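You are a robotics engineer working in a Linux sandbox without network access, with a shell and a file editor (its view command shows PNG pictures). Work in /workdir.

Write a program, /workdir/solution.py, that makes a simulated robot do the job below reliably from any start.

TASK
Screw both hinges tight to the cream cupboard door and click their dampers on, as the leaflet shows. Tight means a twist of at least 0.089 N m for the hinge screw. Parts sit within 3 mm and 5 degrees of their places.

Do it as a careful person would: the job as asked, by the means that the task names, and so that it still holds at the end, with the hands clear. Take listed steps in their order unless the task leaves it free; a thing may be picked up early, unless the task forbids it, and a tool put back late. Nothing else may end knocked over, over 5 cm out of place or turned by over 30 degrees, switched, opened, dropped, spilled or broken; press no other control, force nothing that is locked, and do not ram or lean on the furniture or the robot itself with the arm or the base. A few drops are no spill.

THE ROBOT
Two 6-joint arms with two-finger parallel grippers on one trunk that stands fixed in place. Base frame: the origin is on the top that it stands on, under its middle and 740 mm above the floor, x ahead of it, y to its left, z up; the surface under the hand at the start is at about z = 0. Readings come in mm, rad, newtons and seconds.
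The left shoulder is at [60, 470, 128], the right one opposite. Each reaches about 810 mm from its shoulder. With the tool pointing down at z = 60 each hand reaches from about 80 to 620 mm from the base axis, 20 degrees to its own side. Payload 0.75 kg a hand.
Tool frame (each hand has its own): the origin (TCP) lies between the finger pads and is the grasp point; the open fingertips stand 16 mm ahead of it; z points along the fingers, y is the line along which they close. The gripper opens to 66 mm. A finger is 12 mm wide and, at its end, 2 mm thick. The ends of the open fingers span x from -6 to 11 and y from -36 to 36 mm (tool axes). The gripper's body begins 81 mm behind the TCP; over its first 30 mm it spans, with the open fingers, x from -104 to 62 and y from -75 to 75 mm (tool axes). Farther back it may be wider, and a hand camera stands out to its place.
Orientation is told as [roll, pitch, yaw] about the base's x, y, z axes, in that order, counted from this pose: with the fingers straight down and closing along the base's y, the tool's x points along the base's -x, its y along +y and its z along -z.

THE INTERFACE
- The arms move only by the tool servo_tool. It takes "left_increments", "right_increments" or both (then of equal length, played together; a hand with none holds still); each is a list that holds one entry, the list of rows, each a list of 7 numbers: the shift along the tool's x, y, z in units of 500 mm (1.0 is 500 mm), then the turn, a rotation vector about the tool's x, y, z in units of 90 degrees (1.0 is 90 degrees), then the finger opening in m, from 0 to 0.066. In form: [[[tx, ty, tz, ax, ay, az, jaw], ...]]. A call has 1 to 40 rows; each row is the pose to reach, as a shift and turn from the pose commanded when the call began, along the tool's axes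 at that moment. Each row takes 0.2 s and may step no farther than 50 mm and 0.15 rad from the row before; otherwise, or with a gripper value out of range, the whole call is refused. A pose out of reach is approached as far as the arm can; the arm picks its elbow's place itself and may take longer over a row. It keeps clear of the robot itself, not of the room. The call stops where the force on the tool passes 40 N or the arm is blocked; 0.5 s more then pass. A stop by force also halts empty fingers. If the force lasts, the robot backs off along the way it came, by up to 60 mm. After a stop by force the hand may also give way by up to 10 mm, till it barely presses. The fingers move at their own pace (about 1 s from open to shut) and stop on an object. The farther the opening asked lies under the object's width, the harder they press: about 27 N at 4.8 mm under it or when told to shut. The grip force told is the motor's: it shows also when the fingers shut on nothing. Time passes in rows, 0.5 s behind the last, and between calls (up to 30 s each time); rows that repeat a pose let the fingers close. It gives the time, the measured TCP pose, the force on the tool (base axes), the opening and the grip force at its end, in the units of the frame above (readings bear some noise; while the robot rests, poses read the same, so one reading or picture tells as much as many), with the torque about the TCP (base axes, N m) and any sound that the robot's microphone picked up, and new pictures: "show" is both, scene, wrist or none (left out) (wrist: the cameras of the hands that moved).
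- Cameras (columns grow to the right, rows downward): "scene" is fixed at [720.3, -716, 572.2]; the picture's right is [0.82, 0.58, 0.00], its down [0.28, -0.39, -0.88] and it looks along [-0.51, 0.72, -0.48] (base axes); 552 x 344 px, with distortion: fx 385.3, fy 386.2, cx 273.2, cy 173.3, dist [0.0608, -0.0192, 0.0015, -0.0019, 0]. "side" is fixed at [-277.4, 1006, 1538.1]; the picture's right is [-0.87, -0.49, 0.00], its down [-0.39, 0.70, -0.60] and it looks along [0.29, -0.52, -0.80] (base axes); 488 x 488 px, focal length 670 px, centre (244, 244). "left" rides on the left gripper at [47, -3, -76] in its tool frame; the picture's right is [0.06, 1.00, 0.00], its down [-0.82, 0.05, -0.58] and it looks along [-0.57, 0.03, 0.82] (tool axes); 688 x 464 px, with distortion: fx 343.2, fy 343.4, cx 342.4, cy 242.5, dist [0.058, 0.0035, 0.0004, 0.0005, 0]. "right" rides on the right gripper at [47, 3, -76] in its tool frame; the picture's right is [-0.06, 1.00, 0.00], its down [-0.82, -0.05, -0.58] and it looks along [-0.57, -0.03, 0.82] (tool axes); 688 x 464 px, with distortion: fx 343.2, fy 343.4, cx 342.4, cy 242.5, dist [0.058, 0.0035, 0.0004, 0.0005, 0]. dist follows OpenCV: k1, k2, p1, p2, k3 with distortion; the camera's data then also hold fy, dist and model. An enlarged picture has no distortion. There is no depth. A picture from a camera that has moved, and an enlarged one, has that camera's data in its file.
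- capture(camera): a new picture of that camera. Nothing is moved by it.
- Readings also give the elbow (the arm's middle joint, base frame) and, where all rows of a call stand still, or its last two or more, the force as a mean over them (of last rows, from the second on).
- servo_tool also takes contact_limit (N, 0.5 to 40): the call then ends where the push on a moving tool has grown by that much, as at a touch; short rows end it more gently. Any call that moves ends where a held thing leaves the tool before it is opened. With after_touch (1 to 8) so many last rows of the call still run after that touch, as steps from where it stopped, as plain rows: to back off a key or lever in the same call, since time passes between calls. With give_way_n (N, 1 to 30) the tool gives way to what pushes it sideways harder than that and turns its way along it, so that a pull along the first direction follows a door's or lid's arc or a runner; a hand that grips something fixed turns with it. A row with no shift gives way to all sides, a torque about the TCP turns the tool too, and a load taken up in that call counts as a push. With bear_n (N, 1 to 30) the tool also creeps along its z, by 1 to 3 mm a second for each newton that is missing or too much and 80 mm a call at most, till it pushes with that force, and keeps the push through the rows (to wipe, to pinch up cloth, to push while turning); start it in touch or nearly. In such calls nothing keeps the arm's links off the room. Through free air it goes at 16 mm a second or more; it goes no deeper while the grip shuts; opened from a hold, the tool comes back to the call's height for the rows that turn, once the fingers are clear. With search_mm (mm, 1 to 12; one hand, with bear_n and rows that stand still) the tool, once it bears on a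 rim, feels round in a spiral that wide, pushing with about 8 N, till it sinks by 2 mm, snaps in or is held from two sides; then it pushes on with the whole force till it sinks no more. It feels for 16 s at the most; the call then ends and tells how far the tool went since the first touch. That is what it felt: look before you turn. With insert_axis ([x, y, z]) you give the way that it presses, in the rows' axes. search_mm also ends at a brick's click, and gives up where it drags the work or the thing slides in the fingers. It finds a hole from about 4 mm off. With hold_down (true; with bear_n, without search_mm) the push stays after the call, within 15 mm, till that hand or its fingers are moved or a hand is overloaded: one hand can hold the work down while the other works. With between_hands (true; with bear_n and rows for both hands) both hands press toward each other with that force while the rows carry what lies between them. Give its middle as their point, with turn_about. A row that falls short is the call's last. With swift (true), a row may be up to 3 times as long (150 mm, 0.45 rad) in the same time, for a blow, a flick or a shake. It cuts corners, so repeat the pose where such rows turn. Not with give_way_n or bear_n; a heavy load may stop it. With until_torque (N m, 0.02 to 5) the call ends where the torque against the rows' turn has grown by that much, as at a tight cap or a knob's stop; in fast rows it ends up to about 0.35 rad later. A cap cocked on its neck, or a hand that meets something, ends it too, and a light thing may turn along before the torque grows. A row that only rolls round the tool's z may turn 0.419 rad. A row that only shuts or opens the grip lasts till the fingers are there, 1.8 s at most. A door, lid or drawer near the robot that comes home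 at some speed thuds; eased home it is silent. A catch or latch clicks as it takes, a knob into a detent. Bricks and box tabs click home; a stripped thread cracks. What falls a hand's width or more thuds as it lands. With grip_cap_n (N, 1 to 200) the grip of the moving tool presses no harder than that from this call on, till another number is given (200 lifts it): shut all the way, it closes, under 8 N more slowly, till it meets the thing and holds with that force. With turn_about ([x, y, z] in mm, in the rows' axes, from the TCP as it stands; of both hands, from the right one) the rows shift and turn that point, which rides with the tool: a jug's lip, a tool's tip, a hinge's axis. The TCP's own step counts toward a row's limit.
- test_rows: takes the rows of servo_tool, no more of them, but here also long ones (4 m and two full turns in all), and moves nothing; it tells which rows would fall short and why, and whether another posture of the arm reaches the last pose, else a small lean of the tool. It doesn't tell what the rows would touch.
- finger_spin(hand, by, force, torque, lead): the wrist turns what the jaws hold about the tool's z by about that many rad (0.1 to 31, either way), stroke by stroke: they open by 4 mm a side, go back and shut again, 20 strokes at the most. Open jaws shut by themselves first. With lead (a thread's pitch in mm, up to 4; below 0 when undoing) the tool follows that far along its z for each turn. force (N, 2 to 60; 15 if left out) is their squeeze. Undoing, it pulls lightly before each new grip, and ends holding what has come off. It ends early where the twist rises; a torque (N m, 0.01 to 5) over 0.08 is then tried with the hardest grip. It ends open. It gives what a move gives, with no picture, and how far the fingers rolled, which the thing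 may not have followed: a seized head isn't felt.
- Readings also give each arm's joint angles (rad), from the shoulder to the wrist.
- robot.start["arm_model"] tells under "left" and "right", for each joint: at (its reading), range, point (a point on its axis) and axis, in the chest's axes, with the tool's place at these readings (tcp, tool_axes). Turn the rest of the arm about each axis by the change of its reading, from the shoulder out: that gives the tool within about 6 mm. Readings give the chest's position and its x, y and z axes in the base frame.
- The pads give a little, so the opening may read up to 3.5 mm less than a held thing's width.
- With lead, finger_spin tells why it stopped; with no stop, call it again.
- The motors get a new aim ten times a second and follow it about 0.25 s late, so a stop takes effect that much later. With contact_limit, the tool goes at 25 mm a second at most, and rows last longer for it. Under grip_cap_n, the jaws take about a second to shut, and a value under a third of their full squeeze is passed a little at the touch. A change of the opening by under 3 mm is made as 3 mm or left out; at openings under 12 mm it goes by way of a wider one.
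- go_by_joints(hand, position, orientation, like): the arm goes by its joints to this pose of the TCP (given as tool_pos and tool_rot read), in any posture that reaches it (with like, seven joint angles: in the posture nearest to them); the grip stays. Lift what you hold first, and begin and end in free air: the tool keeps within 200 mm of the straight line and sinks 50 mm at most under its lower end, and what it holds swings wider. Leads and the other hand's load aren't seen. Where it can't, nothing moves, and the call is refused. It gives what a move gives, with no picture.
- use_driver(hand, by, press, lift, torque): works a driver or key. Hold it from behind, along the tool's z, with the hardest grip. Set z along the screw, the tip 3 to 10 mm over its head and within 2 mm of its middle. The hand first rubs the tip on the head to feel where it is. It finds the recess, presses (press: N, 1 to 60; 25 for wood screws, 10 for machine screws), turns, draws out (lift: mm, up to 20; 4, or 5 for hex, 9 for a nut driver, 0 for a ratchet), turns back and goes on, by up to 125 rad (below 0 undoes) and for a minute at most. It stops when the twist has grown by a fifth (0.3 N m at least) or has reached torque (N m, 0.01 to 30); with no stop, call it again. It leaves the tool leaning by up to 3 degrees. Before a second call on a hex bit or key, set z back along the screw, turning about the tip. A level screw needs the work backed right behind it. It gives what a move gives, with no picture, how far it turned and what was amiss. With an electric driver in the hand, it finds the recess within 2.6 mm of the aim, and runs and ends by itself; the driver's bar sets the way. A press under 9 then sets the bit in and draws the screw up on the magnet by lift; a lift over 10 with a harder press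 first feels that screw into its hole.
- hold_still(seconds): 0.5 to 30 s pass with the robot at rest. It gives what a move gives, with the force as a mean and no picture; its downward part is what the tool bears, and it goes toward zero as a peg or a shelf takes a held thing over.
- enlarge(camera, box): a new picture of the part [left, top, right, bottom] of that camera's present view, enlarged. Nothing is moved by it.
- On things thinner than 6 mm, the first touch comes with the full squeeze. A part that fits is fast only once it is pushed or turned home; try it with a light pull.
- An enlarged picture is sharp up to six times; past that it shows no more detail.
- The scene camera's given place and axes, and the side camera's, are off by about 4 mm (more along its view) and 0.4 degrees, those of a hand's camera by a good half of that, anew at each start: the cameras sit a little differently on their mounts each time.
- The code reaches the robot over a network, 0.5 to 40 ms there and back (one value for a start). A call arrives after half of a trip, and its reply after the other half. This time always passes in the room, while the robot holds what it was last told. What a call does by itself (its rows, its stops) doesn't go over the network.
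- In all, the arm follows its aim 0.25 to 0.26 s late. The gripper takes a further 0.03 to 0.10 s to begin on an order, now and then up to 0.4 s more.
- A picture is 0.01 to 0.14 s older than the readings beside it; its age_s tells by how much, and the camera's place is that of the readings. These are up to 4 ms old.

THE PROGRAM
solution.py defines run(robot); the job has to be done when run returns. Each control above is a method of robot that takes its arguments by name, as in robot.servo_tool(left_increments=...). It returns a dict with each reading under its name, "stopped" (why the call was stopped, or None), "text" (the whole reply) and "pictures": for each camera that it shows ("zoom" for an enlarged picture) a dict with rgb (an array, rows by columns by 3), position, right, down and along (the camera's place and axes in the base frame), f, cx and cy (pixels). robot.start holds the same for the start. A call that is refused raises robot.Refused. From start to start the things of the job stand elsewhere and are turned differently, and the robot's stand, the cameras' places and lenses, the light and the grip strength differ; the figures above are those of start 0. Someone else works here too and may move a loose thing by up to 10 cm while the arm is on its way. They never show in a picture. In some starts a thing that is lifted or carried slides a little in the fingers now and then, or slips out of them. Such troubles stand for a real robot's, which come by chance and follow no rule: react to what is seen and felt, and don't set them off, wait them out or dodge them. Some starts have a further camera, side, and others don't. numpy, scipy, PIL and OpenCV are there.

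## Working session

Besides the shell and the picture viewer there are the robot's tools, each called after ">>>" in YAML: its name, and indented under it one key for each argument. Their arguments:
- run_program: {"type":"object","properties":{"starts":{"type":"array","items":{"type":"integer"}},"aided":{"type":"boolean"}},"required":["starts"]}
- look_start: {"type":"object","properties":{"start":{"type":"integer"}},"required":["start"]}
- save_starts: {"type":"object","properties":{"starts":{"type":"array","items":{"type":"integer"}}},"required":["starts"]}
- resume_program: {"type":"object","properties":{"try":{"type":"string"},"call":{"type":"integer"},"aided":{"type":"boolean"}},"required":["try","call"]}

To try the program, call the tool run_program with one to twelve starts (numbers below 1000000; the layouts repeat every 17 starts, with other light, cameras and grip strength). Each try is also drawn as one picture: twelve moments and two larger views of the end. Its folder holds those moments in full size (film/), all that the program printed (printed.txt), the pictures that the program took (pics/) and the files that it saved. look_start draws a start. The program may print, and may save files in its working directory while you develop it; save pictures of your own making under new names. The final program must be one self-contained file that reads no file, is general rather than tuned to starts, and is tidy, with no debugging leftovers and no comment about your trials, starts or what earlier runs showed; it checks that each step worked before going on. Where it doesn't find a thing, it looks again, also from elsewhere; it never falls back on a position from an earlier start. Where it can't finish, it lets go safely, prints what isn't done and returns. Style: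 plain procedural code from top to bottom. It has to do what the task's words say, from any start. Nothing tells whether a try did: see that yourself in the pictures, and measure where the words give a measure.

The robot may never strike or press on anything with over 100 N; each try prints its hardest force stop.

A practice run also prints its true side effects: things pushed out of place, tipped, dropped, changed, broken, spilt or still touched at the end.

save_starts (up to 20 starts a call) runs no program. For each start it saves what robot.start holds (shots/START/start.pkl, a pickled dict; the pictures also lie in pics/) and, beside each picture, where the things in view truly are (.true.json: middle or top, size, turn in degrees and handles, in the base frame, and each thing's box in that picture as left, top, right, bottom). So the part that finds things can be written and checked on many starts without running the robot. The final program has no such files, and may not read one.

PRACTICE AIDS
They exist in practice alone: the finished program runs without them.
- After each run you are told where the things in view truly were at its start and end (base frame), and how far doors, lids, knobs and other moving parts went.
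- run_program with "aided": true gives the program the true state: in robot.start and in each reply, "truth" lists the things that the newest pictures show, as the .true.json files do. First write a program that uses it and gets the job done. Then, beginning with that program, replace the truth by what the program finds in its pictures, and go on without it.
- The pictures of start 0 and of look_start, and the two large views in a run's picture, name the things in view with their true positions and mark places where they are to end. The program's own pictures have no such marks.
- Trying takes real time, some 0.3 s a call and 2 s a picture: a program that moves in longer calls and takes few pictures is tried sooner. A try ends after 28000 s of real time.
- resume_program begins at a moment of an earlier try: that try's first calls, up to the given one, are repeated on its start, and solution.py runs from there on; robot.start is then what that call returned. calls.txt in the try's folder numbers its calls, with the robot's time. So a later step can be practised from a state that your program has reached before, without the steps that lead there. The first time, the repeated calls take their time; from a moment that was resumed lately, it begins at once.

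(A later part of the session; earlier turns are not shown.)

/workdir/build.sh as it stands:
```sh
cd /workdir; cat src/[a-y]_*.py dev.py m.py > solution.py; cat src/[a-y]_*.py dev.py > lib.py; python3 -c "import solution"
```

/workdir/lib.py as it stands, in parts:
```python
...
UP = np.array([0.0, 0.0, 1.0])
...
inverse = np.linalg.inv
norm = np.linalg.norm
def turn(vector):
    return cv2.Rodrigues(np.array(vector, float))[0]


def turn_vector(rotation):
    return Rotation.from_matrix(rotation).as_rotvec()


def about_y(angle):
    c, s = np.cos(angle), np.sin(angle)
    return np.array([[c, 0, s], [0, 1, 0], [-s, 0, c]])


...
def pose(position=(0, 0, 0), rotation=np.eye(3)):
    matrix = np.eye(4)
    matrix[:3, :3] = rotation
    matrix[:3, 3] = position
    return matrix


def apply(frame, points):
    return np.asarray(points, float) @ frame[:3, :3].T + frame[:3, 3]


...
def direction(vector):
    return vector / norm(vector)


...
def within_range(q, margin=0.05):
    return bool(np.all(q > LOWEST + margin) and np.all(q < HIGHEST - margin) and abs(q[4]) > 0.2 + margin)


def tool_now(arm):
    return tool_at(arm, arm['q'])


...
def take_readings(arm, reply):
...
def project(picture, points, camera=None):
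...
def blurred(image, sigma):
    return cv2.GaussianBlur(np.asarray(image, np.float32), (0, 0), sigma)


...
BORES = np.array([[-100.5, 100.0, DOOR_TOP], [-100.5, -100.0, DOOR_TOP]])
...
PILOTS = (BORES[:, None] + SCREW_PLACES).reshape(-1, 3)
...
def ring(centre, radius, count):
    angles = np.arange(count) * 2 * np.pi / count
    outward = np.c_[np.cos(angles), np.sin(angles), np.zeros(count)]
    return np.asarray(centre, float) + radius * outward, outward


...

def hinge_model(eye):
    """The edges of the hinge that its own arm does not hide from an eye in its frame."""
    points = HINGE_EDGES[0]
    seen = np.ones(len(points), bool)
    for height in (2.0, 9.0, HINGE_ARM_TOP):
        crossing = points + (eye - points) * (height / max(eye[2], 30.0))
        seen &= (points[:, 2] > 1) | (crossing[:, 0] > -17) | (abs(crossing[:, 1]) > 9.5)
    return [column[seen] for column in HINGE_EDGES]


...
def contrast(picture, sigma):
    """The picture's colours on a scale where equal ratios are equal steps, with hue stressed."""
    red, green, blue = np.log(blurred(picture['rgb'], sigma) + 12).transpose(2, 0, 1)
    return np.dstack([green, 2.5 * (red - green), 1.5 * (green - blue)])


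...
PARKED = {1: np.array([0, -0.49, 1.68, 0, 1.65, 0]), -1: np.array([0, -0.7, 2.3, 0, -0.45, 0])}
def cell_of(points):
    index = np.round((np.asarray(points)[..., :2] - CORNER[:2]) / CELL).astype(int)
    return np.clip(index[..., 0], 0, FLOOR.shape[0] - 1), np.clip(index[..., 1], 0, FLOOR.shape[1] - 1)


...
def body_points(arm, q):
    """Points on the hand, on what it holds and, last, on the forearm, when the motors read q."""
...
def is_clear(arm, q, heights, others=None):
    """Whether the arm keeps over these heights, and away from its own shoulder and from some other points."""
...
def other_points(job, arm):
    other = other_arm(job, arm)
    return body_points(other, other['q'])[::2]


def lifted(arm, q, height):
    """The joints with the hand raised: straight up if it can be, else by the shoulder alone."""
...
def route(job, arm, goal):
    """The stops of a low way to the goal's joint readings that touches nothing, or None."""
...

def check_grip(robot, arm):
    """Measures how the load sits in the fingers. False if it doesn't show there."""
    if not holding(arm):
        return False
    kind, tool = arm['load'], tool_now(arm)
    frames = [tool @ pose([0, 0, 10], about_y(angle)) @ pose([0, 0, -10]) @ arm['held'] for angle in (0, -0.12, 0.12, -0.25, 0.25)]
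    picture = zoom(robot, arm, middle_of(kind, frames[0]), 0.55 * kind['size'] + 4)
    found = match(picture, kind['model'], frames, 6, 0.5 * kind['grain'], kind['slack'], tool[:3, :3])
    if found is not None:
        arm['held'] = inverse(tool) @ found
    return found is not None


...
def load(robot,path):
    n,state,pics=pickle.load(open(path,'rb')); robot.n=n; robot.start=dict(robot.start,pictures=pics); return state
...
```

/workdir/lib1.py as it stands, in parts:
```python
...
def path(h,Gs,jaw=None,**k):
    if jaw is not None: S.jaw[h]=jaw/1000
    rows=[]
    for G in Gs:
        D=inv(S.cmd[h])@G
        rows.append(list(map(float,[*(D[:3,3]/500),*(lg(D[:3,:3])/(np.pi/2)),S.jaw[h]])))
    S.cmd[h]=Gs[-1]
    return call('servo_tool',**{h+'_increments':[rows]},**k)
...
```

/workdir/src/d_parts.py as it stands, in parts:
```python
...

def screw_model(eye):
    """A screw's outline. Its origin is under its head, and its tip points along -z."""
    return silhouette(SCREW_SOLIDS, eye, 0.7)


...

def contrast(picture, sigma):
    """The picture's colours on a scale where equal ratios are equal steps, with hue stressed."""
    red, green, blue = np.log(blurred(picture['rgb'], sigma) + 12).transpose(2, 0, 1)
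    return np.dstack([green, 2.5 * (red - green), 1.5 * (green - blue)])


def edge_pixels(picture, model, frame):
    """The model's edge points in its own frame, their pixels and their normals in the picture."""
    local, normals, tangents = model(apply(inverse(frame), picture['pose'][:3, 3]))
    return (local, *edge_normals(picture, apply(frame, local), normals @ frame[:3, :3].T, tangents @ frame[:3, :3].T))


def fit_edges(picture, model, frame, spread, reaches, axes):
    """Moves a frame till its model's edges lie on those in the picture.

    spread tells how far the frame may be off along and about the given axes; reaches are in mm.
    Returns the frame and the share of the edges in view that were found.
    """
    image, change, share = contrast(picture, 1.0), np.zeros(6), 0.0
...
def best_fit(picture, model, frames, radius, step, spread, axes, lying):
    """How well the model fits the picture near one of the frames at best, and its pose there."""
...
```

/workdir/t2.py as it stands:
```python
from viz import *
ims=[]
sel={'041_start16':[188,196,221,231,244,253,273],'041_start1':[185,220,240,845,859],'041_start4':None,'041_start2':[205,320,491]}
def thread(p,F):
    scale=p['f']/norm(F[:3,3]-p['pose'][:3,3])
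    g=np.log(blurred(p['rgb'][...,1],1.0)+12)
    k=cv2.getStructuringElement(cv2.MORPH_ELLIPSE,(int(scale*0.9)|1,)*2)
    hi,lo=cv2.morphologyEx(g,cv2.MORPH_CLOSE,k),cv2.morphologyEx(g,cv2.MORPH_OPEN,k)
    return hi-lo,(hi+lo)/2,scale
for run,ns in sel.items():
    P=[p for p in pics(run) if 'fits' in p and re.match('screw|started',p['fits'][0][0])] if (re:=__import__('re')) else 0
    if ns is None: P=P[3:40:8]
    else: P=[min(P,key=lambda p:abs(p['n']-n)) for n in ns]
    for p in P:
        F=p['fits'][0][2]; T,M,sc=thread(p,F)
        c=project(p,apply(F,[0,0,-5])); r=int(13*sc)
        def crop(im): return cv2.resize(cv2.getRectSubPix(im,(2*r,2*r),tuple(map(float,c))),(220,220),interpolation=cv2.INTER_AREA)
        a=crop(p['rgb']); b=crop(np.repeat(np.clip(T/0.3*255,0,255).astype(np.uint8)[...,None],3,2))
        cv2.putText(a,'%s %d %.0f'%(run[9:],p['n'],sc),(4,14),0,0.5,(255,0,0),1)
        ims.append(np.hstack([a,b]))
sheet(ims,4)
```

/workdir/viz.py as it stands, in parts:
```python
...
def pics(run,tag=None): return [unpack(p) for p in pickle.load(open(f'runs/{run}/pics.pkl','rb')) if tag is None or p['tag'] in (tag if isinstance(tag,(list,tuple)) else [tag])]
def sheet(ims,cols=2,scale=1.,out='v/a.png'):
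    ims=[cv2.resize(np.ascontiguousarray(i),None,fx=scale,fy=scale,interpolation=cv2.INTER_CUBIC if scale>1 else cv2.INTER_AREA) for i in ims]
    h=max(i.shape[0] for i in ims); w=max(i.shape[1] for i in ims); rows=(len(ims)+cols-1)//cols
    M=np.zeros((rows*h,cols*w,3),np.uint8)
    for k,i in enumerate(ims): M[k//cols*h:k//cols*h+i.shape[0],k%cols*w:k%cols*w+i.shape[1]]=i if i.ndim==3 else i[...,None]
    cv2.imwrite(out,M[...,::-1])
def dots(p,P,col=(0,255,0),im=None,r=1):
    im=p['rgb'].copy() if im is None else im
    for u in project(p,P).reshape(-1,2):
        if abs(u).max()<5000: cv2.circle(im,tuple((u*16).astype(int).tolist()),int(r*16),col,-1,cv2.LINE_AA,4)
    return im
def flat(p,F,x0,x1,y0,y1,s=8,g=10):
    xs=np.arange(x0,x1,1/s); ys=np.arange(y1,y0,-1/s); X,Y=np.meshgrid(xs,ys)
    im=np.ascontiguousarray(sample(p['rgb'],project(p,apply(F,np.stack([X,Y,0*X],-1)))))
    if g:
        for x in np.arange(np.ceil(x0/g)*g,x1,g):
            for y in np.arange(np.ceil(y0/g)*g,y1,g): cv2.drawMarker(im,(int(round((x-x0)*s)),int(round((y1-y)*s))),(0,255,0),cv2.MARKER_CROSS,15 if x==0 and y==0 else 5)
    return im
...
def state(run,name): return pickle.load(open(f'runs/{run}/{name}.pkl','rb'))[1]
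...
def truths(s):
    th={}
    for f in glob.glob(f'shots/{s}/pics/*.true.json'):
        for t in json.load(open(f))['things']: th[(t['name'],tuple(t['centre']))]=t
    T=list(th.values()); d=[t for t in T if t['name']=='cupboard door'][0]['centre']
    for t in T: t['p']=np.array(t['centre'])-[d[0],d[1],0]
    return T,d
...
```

View /workdir/v/a.png

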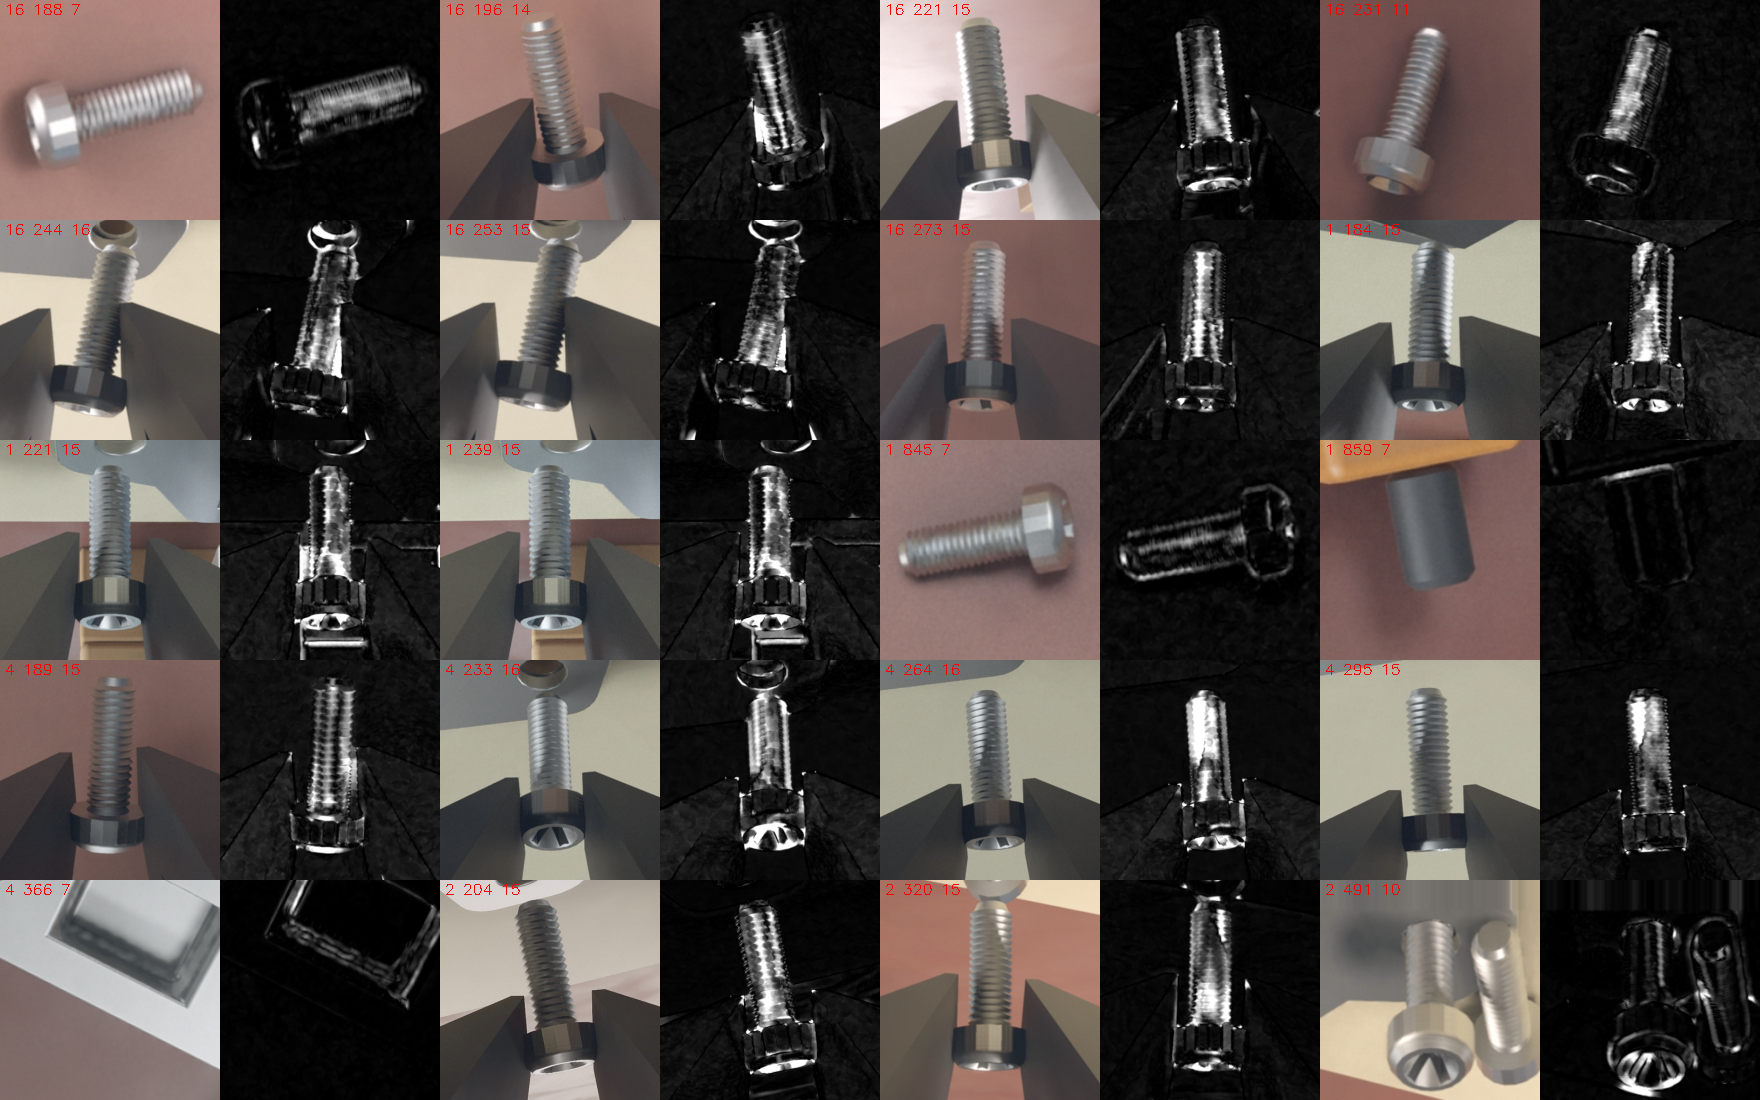

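```bash
cd /workdir && python3 - <<'E'
s=open('t2.py').read()
a=s.index("    g=np.log"); b=s.index("for run,ns")
s=s[:a]+'''    im=contrast(p,1.0)
    dx,dy=(cv2.Sobel(im,cv2.CV_32F,*o,scale=0.125) for o in ((1,0),(0,1)))
    G=np.sqrt((dx**2+dy**2)@np.array([1,0.3,0.3],np.float32))
    G=blurred(G,0.08*scale)
    t=max(3*np.median(G),0.1/scale)
    return 0.3*G**4/(G**4+t**4),None,scale
'''+s[b:]
open('t2.py','w').write(s)
E
python3 t2.py
```

```text
(no output)
```

View /workdir/v/a.png

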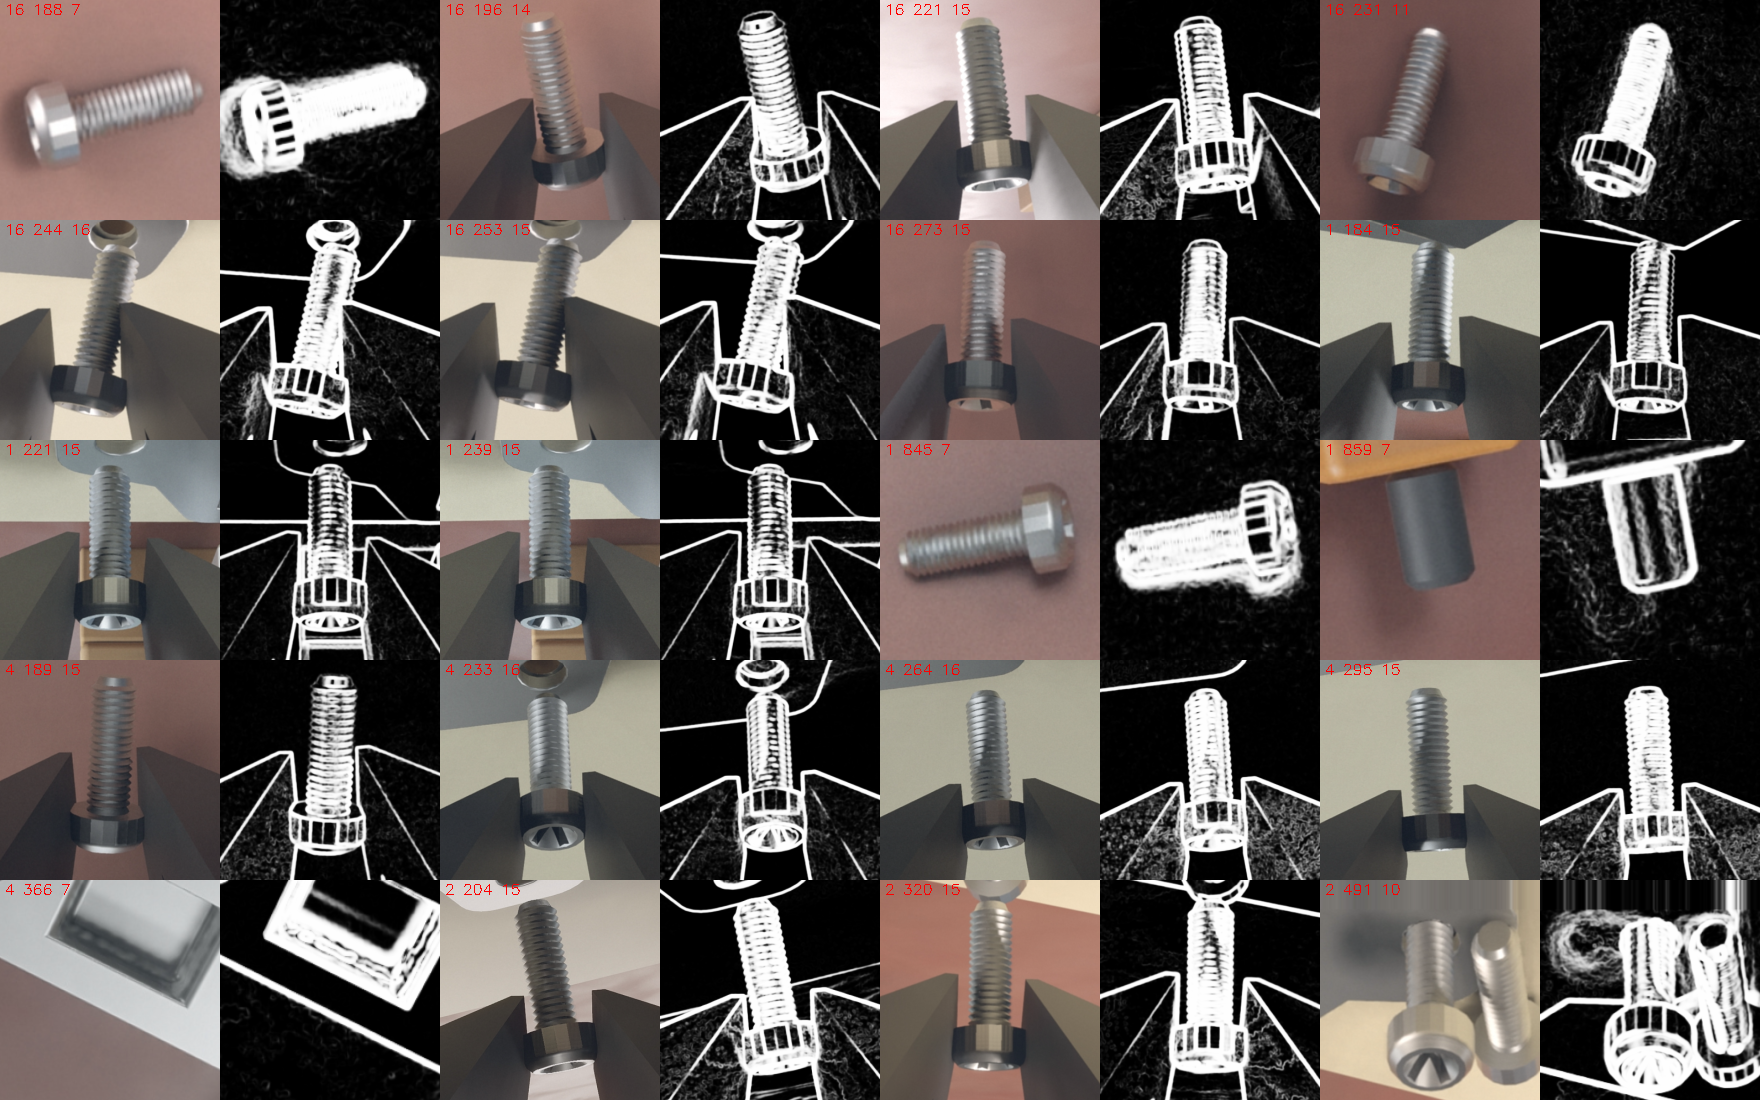

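```bash
cd /workdir && cat > t.py <<'E'
from viz import *
def at(run,n,name='hinges'):
    j=state(run,name); L=pickle.load(open(f'runs/{run}/log.pkl','rb'))
    for k,nm,args,r in L:
        if k<=n and 'left_tool_pos' in r:
            for a in j['arms'].values(): take_readings(a,r)
    return j,L
if __name__=='__main__':
  for run,n,goal in (('041_start2',699,PARKED[1]),('041_start16',196,np.array([1.15,-0.01,2.28,0.4,0.78,-1.98])),('041_start1',192,np.array([1.44,0.76,1.12,-0.34,0.79,-2.56]))):
    j,L=at(run,n); a=j['arms']['right']; o=j['arms']['left']
    print(run,a['q'],o['q'],tool_now(a)[:3,3],tool_now(o)[:3,3],'dist',cdist(body_points(a,a['q']),body_points(o,o['q'])).min())
    for k,nm,args,r in L:
        if n-3<=k<=n+2: print(k,nm,r.get('stopped'),[x for x in r if 'reach' in x])
    oth=other_points(j,a)
    for q in (a['q'],goal):
        print([ (h,within_range(lifted(a,q,h),0.),bool(is_clear(a,lifted(a,q,h),j['roomy'])),bool(is_clear(a,lifted(a,q,h),j['roomy'],oth))) for h in (0,30,90,200,280)])
        P=body_points(a,lifted(a,q,90)); d=j['roomy'][cell_of(P)]-P[:,2]; print(' worst',d.argmax(),len(P),P[d.argmax()],d.max())
    print(route(j,a,goal))
E
python3 t.py; python3 - <<'E'
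import sys; sys.path.insert(0,'/workdir')
import os; os.chdir('/workdir')
from viz import *
for s in list(range(17)):
    if s==3: s=105
    T,d=truths(s); print(s,d[:2],[tuple(int(v) for v in t['centre']) for t in T if t['name']=='hinge screw'])
E
```

```text
041_start2 [ 1.45  0.34  1.79 -0.59  0.75 -2.45] [ 0.01 -0.49  1.69 -0.    1.66  0.01] [-250.5    17.3    56.35] [-123.5   493.03  340.  ] dist 452.60002587923077
696 enlarge None []
697 servo_tool None []
698 servo_tool None []
699 enlarge None []
700 servo_tool None []
701 servo_tool None []
[(0, True, False, False), (30, True, False, False), (90, True, False, False), (200, True, False, False), (280, True, False, False)]
 worst 0 476 [-360.46    2.56  204.22] 803.7764854212521
[(0, True, True, True), (30, True, True, True), (90, True, True, True), (200, True, True, True), (280, True, False, False)]
 worst 474 476 [-384.4  -487.48  395.99] -187.99170059487
None
041_start16 [ 1.37  0.14  2.06  0.1   0.64 -0.85] [ 0.   -0.49  1.67 -0.    1.65 -0.  ] [-291.65  -63.89   46.84] [-121.53  489.58  346.98] dist 482.4480479123823
193 servo_tool None []
194 servo_tool None []
195 servo_tool None []
196 enlarge None []
197 servo_tool None []
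198 servo_tool None []
[(0, True, False, False), (30, True, False, False), (90, True, False, False), (200, True, False, False), (280, True, False, False)]
 worst 191 476 [-367.04  -14.27  243.26] 764.7422246003003
[(0, True, False, False), (30, True, True, True), (90, True, True, True), (200, True, True, True), (280, True, True, True)]
 worst 331 476 [-294.65 -188.63  113.36] -73.35952977627106
None
041_start1 [ 1.32  0.71  1.34 -1.13  0.61  1.38] [ 0.01 -0.49  1.68 -0.01  1.65  0.01] [-99.12 120.88  50.94] [-122.75  486.23  340.31] dist 324.916979348148
189 enlarge None []
190 servo_tool None []
191 servo_tool None []
192 enlarge None []
193 servo_tool None []
194 servo_tool None []
[(0, True, False, False), (30, True, True, True), (90, True, True, True), (200, True, True, True), (280, True, True, True)]
 worst 331 476 [-112.52  152.36  122.4 ] -82.40072608315216
[(0, True, False, False), (30, True, True, True), (90, True, True, True), (200, True, False, False), (280, True, True, True)]
 worst 325 476 [-259.03  182.97  113.63] -73.63079998553319
None
0 [430.0, 80.0] [(131, -233, 4), (177, -354, 3), (259, 43, 3)]
1 [430.0, -20.0] [(192, -305, 3), (318, -244, 3), (207, -244, 3), (137, -145, 3)]
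2 [430.0, -20.0] [(188, -405, 3), (412, -506, 3)]
105 [430.0, -70.0] [(394, -545, 3), (307, -385, 3), (91, -150, 3)]
4 [430.0, -20.0] [(156, -214, 3)]
5 [430.0, -20.0] [(196, -422, 3), (270, -429, 3)]
6 [430.0, 30.0] [(215, -134, 3), (284, -38, 4), (177, -38, 4), (89, -168, 3)]
7 [430.0, -20.0] [(415, -276, 3), (182, -92, 3), (123, -162, 3)]
8 [430.0, -20.0] [(132, -141, 3), (139, -82, 3)]
9 [430.0, -20.0] [(143, -173, 3), (313, -326, 3)]
10 [430.0, -20.0] [(315, -264, 3)]
11 [430.0, 30.0] [(177, -87, 3), (207, -152, 3), (328, -209, 3)]
12 [430.0, -20.0] []
13 [430.0, -20.0] [(132, -362, 3), (161, -215, 3), (374, -273, 3), (315, -367, 3)]
14 [430.0, -70.0] [(138, -99, 3), (314, -313, 3), (233, -42, 3), (214, -94, 3)]
15 [430.0, -20.0] []
16 [430.0, -20.0] [(166, -133, 3), (145, -90, 3), (285, -199, 9), (227, -191, 3)]
```

```bash
cd /workdir && python3 - <<'E'
from viz import *
ims=[cv2.imread(f)[...,::-1] for f in ('start0/pics/000_side.png','start0/pics/000_scene.png')]
sheet(ims,2,1.4)
E
```

```text
(no output)
```

View /workdir/v/a.png

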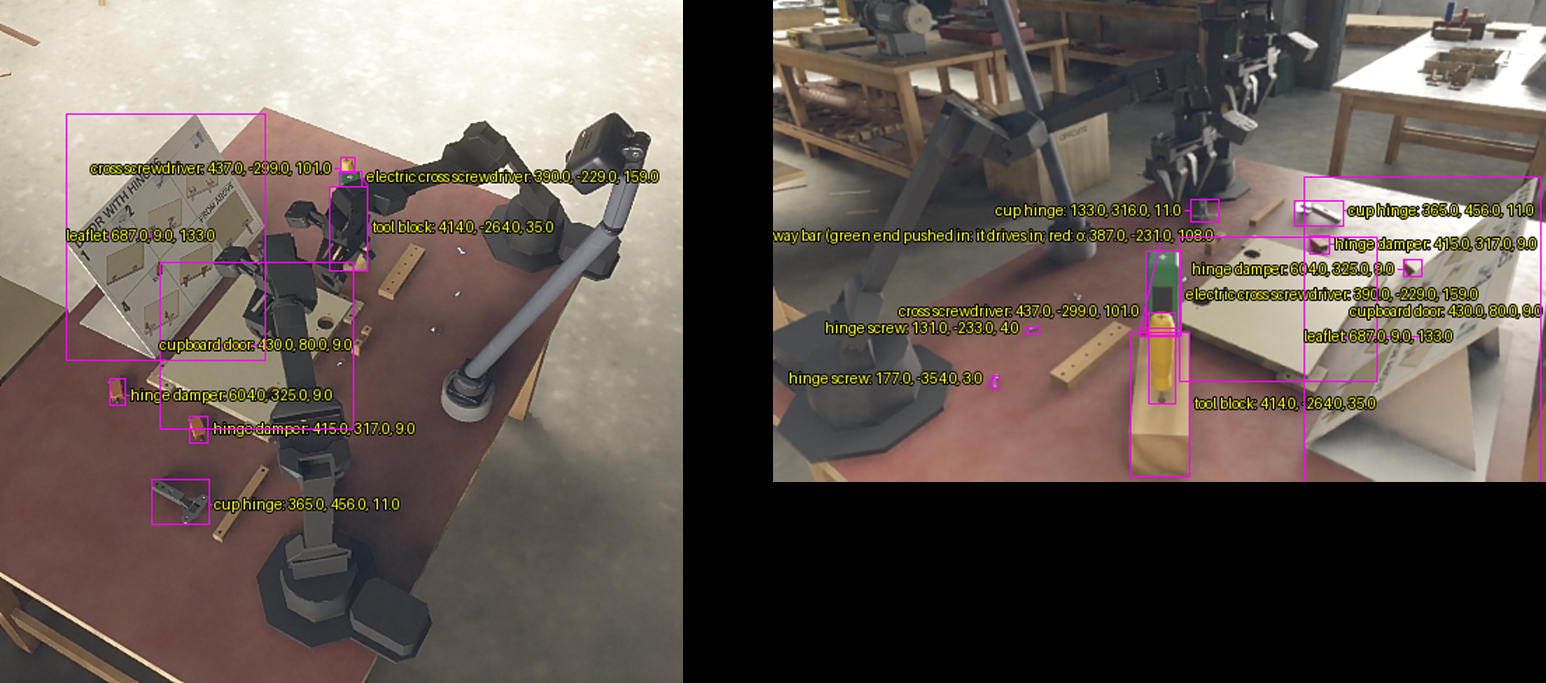

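```bash
cd /workdir && cat > t2.py <<'E'
from viz import *
ims=[]
for s in (0,1,2,4,16):
    P=pics('041_start%d'%s,['check_grip','fitted']); k=0
    for p in P:
        if 'fits' not in p: continue
        if p['fits'][0][0]=='hinge_model' and p['tag']=='fitted':
            F=p['fits'][0][2]; b=BORES[np.argmin(norm(BORES-F[:3,3],axis=1))]
            print(s,F[:3,3]-b,np.degrees(turn_vector(F[:3,:3])))
            if k<1: ims.append(cv2.resize(flat(p,F@pose([6,24,0]),-6,6,-6,6,18,0),(240,240))); k=1
    k=0
    for p in P[::3]:
        for h in PILOTS+UP*2.8:
            u=project(p,h); sc=p['f']/norm(h-p['pose'][:3,3])
            if sc>10 and 3*sc<u[0]<688-3*sc and 2*sc<u[1]<400 and k<6:
                im=dots(p,ring(h,3.05,12)[0],r=0.8); r=int(6*sc)
                im=cv2.resize(cv2.getRectSubPix(im,(2*r,2*r),tuple(map(float,u))),(240,240),interpolation=cv2.INTER_CUBIC)
                cv2.putText(im,'%d %d el%.0f'%(s,p['n'],np.degrees(np.arcsin(direction(p['pose'][:3,3]-h)[2]))),(4,14),0,0.5,(255,0,0),1); ims.append(im); k+=1
sheet(ims,7)
E
python3 t2.py
```

```text
0 [ 0.08 -0.39  2.89] [ 0.03  1.12 -0.19]
0 [-0.09  0.07  2.12] [-0.9   1.03  0.17]
1 [-0.8  -0.67  3.15] [0.12 1.13 0.12]
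1 [-0.17  0.25  3.  ] [-0.03  0.83  0.29]
2 [-0.31 -0.33  2.52] [-0.3   0.52  0.12]
2 [-0.4   0.35  2.94] [ 0.27  0.04 -0.04]
4 [-0.35  0.03  3.56] [ 1.08 -0.25  0.05]
4 [0.04 0.44 2.83] [0.27 0.31 0.04]
16 [-0.13 -0.23  3.05] [0.13 0.96 0.04]
16 [-0.94 -0.43  2.5 ] [0.14 0.45 0.07]
```

View /workdir/v/a.png

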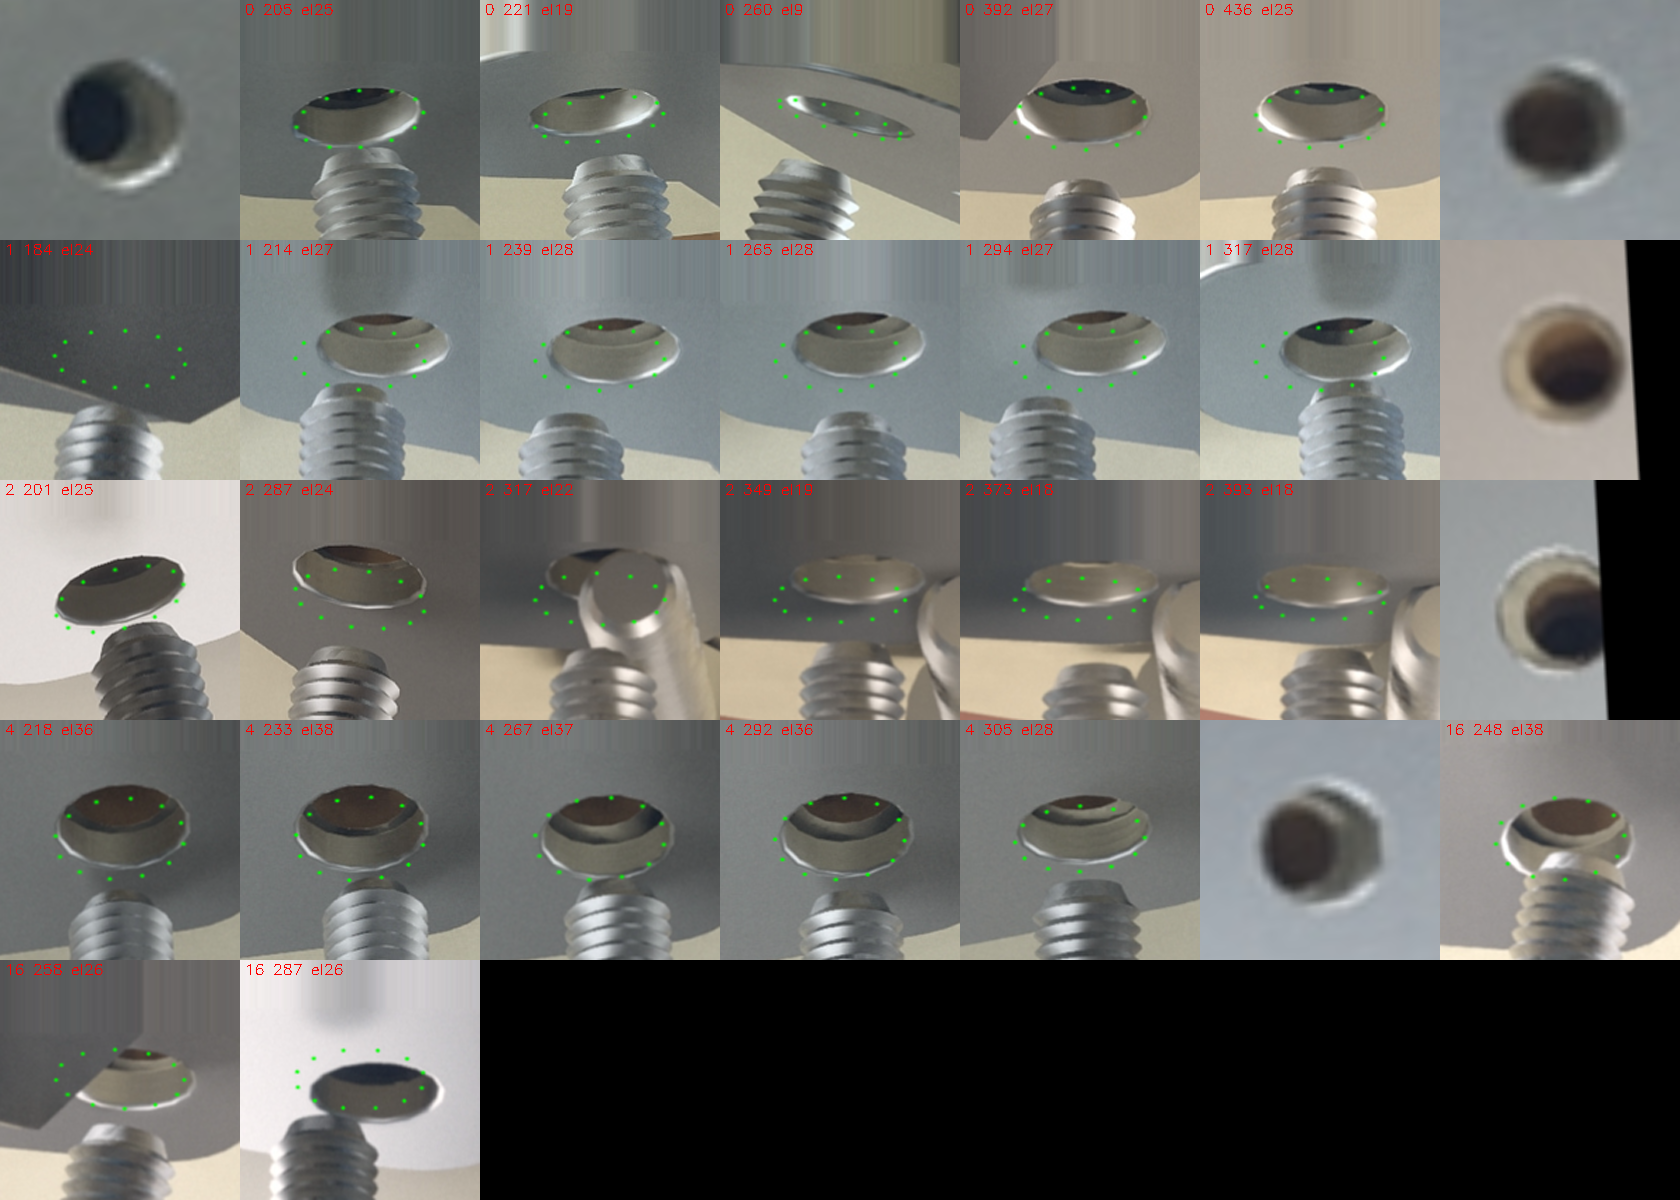

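```bash
cd /workdir && python3 - <<'E'
s=open('src/d_parts.py').read()
old=s[s.index("def contrast(picture, sigma):"):s.index("def edge_pixels")]
new='''def contrast(picture, sigma):
    """The picture's colours on a scale where equal ratios are equal steps, with hue stressed, and its roughness if it has one."""
    red, green, blue = np.log(blurred(picture['rgb'], sigma) + 12).transpose(2, 0, 1)
    colours = np.dstack([green, 2.5 * (red - green), 1.5 * (green - blue)])
    return np.dstack([0.25 * colours, blurred(picture['rough'], sigma)]) if 'rough' in picture else colours


def roughened(picture, place):
    """Adds a map of what is not smooth in the picture. A thread at this place shows whole in it, whatever it mirrors."""
    scale, image = picture['f'] / norm(place - picture['pose'][:3, 3]), contrast(picture, 1.0)
    slopes = sum(cv2.Sobel(image, cv2.CV_32F, *order, scale=0.125) ** 2 for order in ((1, 0), (0, 1)))
    slope = blurred(np.sqrt(slopes @ [1, 0.3, 0.3]), 0.08 * scale)
    rough = slope ** 4 / (slope ** 4 + max(3 * np.median(slope), 0.1 / scale) ** 4)
    brush = cv2.getStructuringElement(cv2.MORPH_ELLIPSE, (int(0.7 * scale) | 1,) * 2)
    return dict(picture, rough=cv2.erode(cv2.morphologyEx(rough, cv2.MORPH_CLOSE, brush), brush))


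'''
open('src/d_parts.py','w').write(s.replace(old,new))
E
sh build.sh; cat > t2.py <<'E'
from viz import *
import sys,time
ims=[]
P=[]
for s in (0,1,2,4,16):
    Q=[dict(p,s=s) for p in pics('041_start%d'%s,['check_grip']) if 'fits' in p and p['fits'][0][0]=='screw_model']
    P+=Q[int(sys.argv[1])::max(1,len(Q)//7)][:7]
for p in P:
    t=time.time(); tool=p['tool']
    F0=tool@pose([2.5,0,14.5],about_y(np.radians(-133)))
    p=roughened(p,F0[:3,3])
    frames=[F0@pose([0,0,2],turn([b,a,0]))@pose([0,0,-2]) for a in (0,-0.2,0.2,-0.4,0.4) for b in (0,-0.08,0.08,-0.16,0.16)]
    q,F=best_fit(p,screw_model,frames,3,0.3,[1,1,1,0.1,0.1,0.1],tool[:3,:3],False)
    H=inverse(tool)@F
    sc=p['f']/norm(F[:3,3]-p['pose'][:3,3]); c=project(p,apply(F0,[0,0,-5])); r=int(14*sc)
    im=dots(p,apply(F,screw_model(apply(inverse(F),p['pose'][:3,3]))[0]),r=1.2)
    if len(sys.argv)>2: im=dots(p,apply(F,screw_model(apply(inverse(F),p['pose'][:3,3]))[0]),r=1.5,im=np.repeat((p['rough']*255).astype(np.uint8)[...,None],3,2))
    a=cv2.resize(cv2.getRectSubPix(im,(int(1.5*r),2*r),tuple(map(float,c))),(210,280),interpolation=cv2.INTER_AREA)
    cv2.putText(a,'%d %d q%.2f p%.0f y%.1f'%(p['s'],p['n'],q,np.degrees(np.arctan2(-H[0,2],-H[2,2])),apply(H,[0,0,2])[1]),(4,14),0,0.45,(255,0,0),1)
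    ims.append(a)
print(time.time()-t)
sheet(ims,9)
E
python3 t2.py 0
```

```text
0.18392610549926758
```

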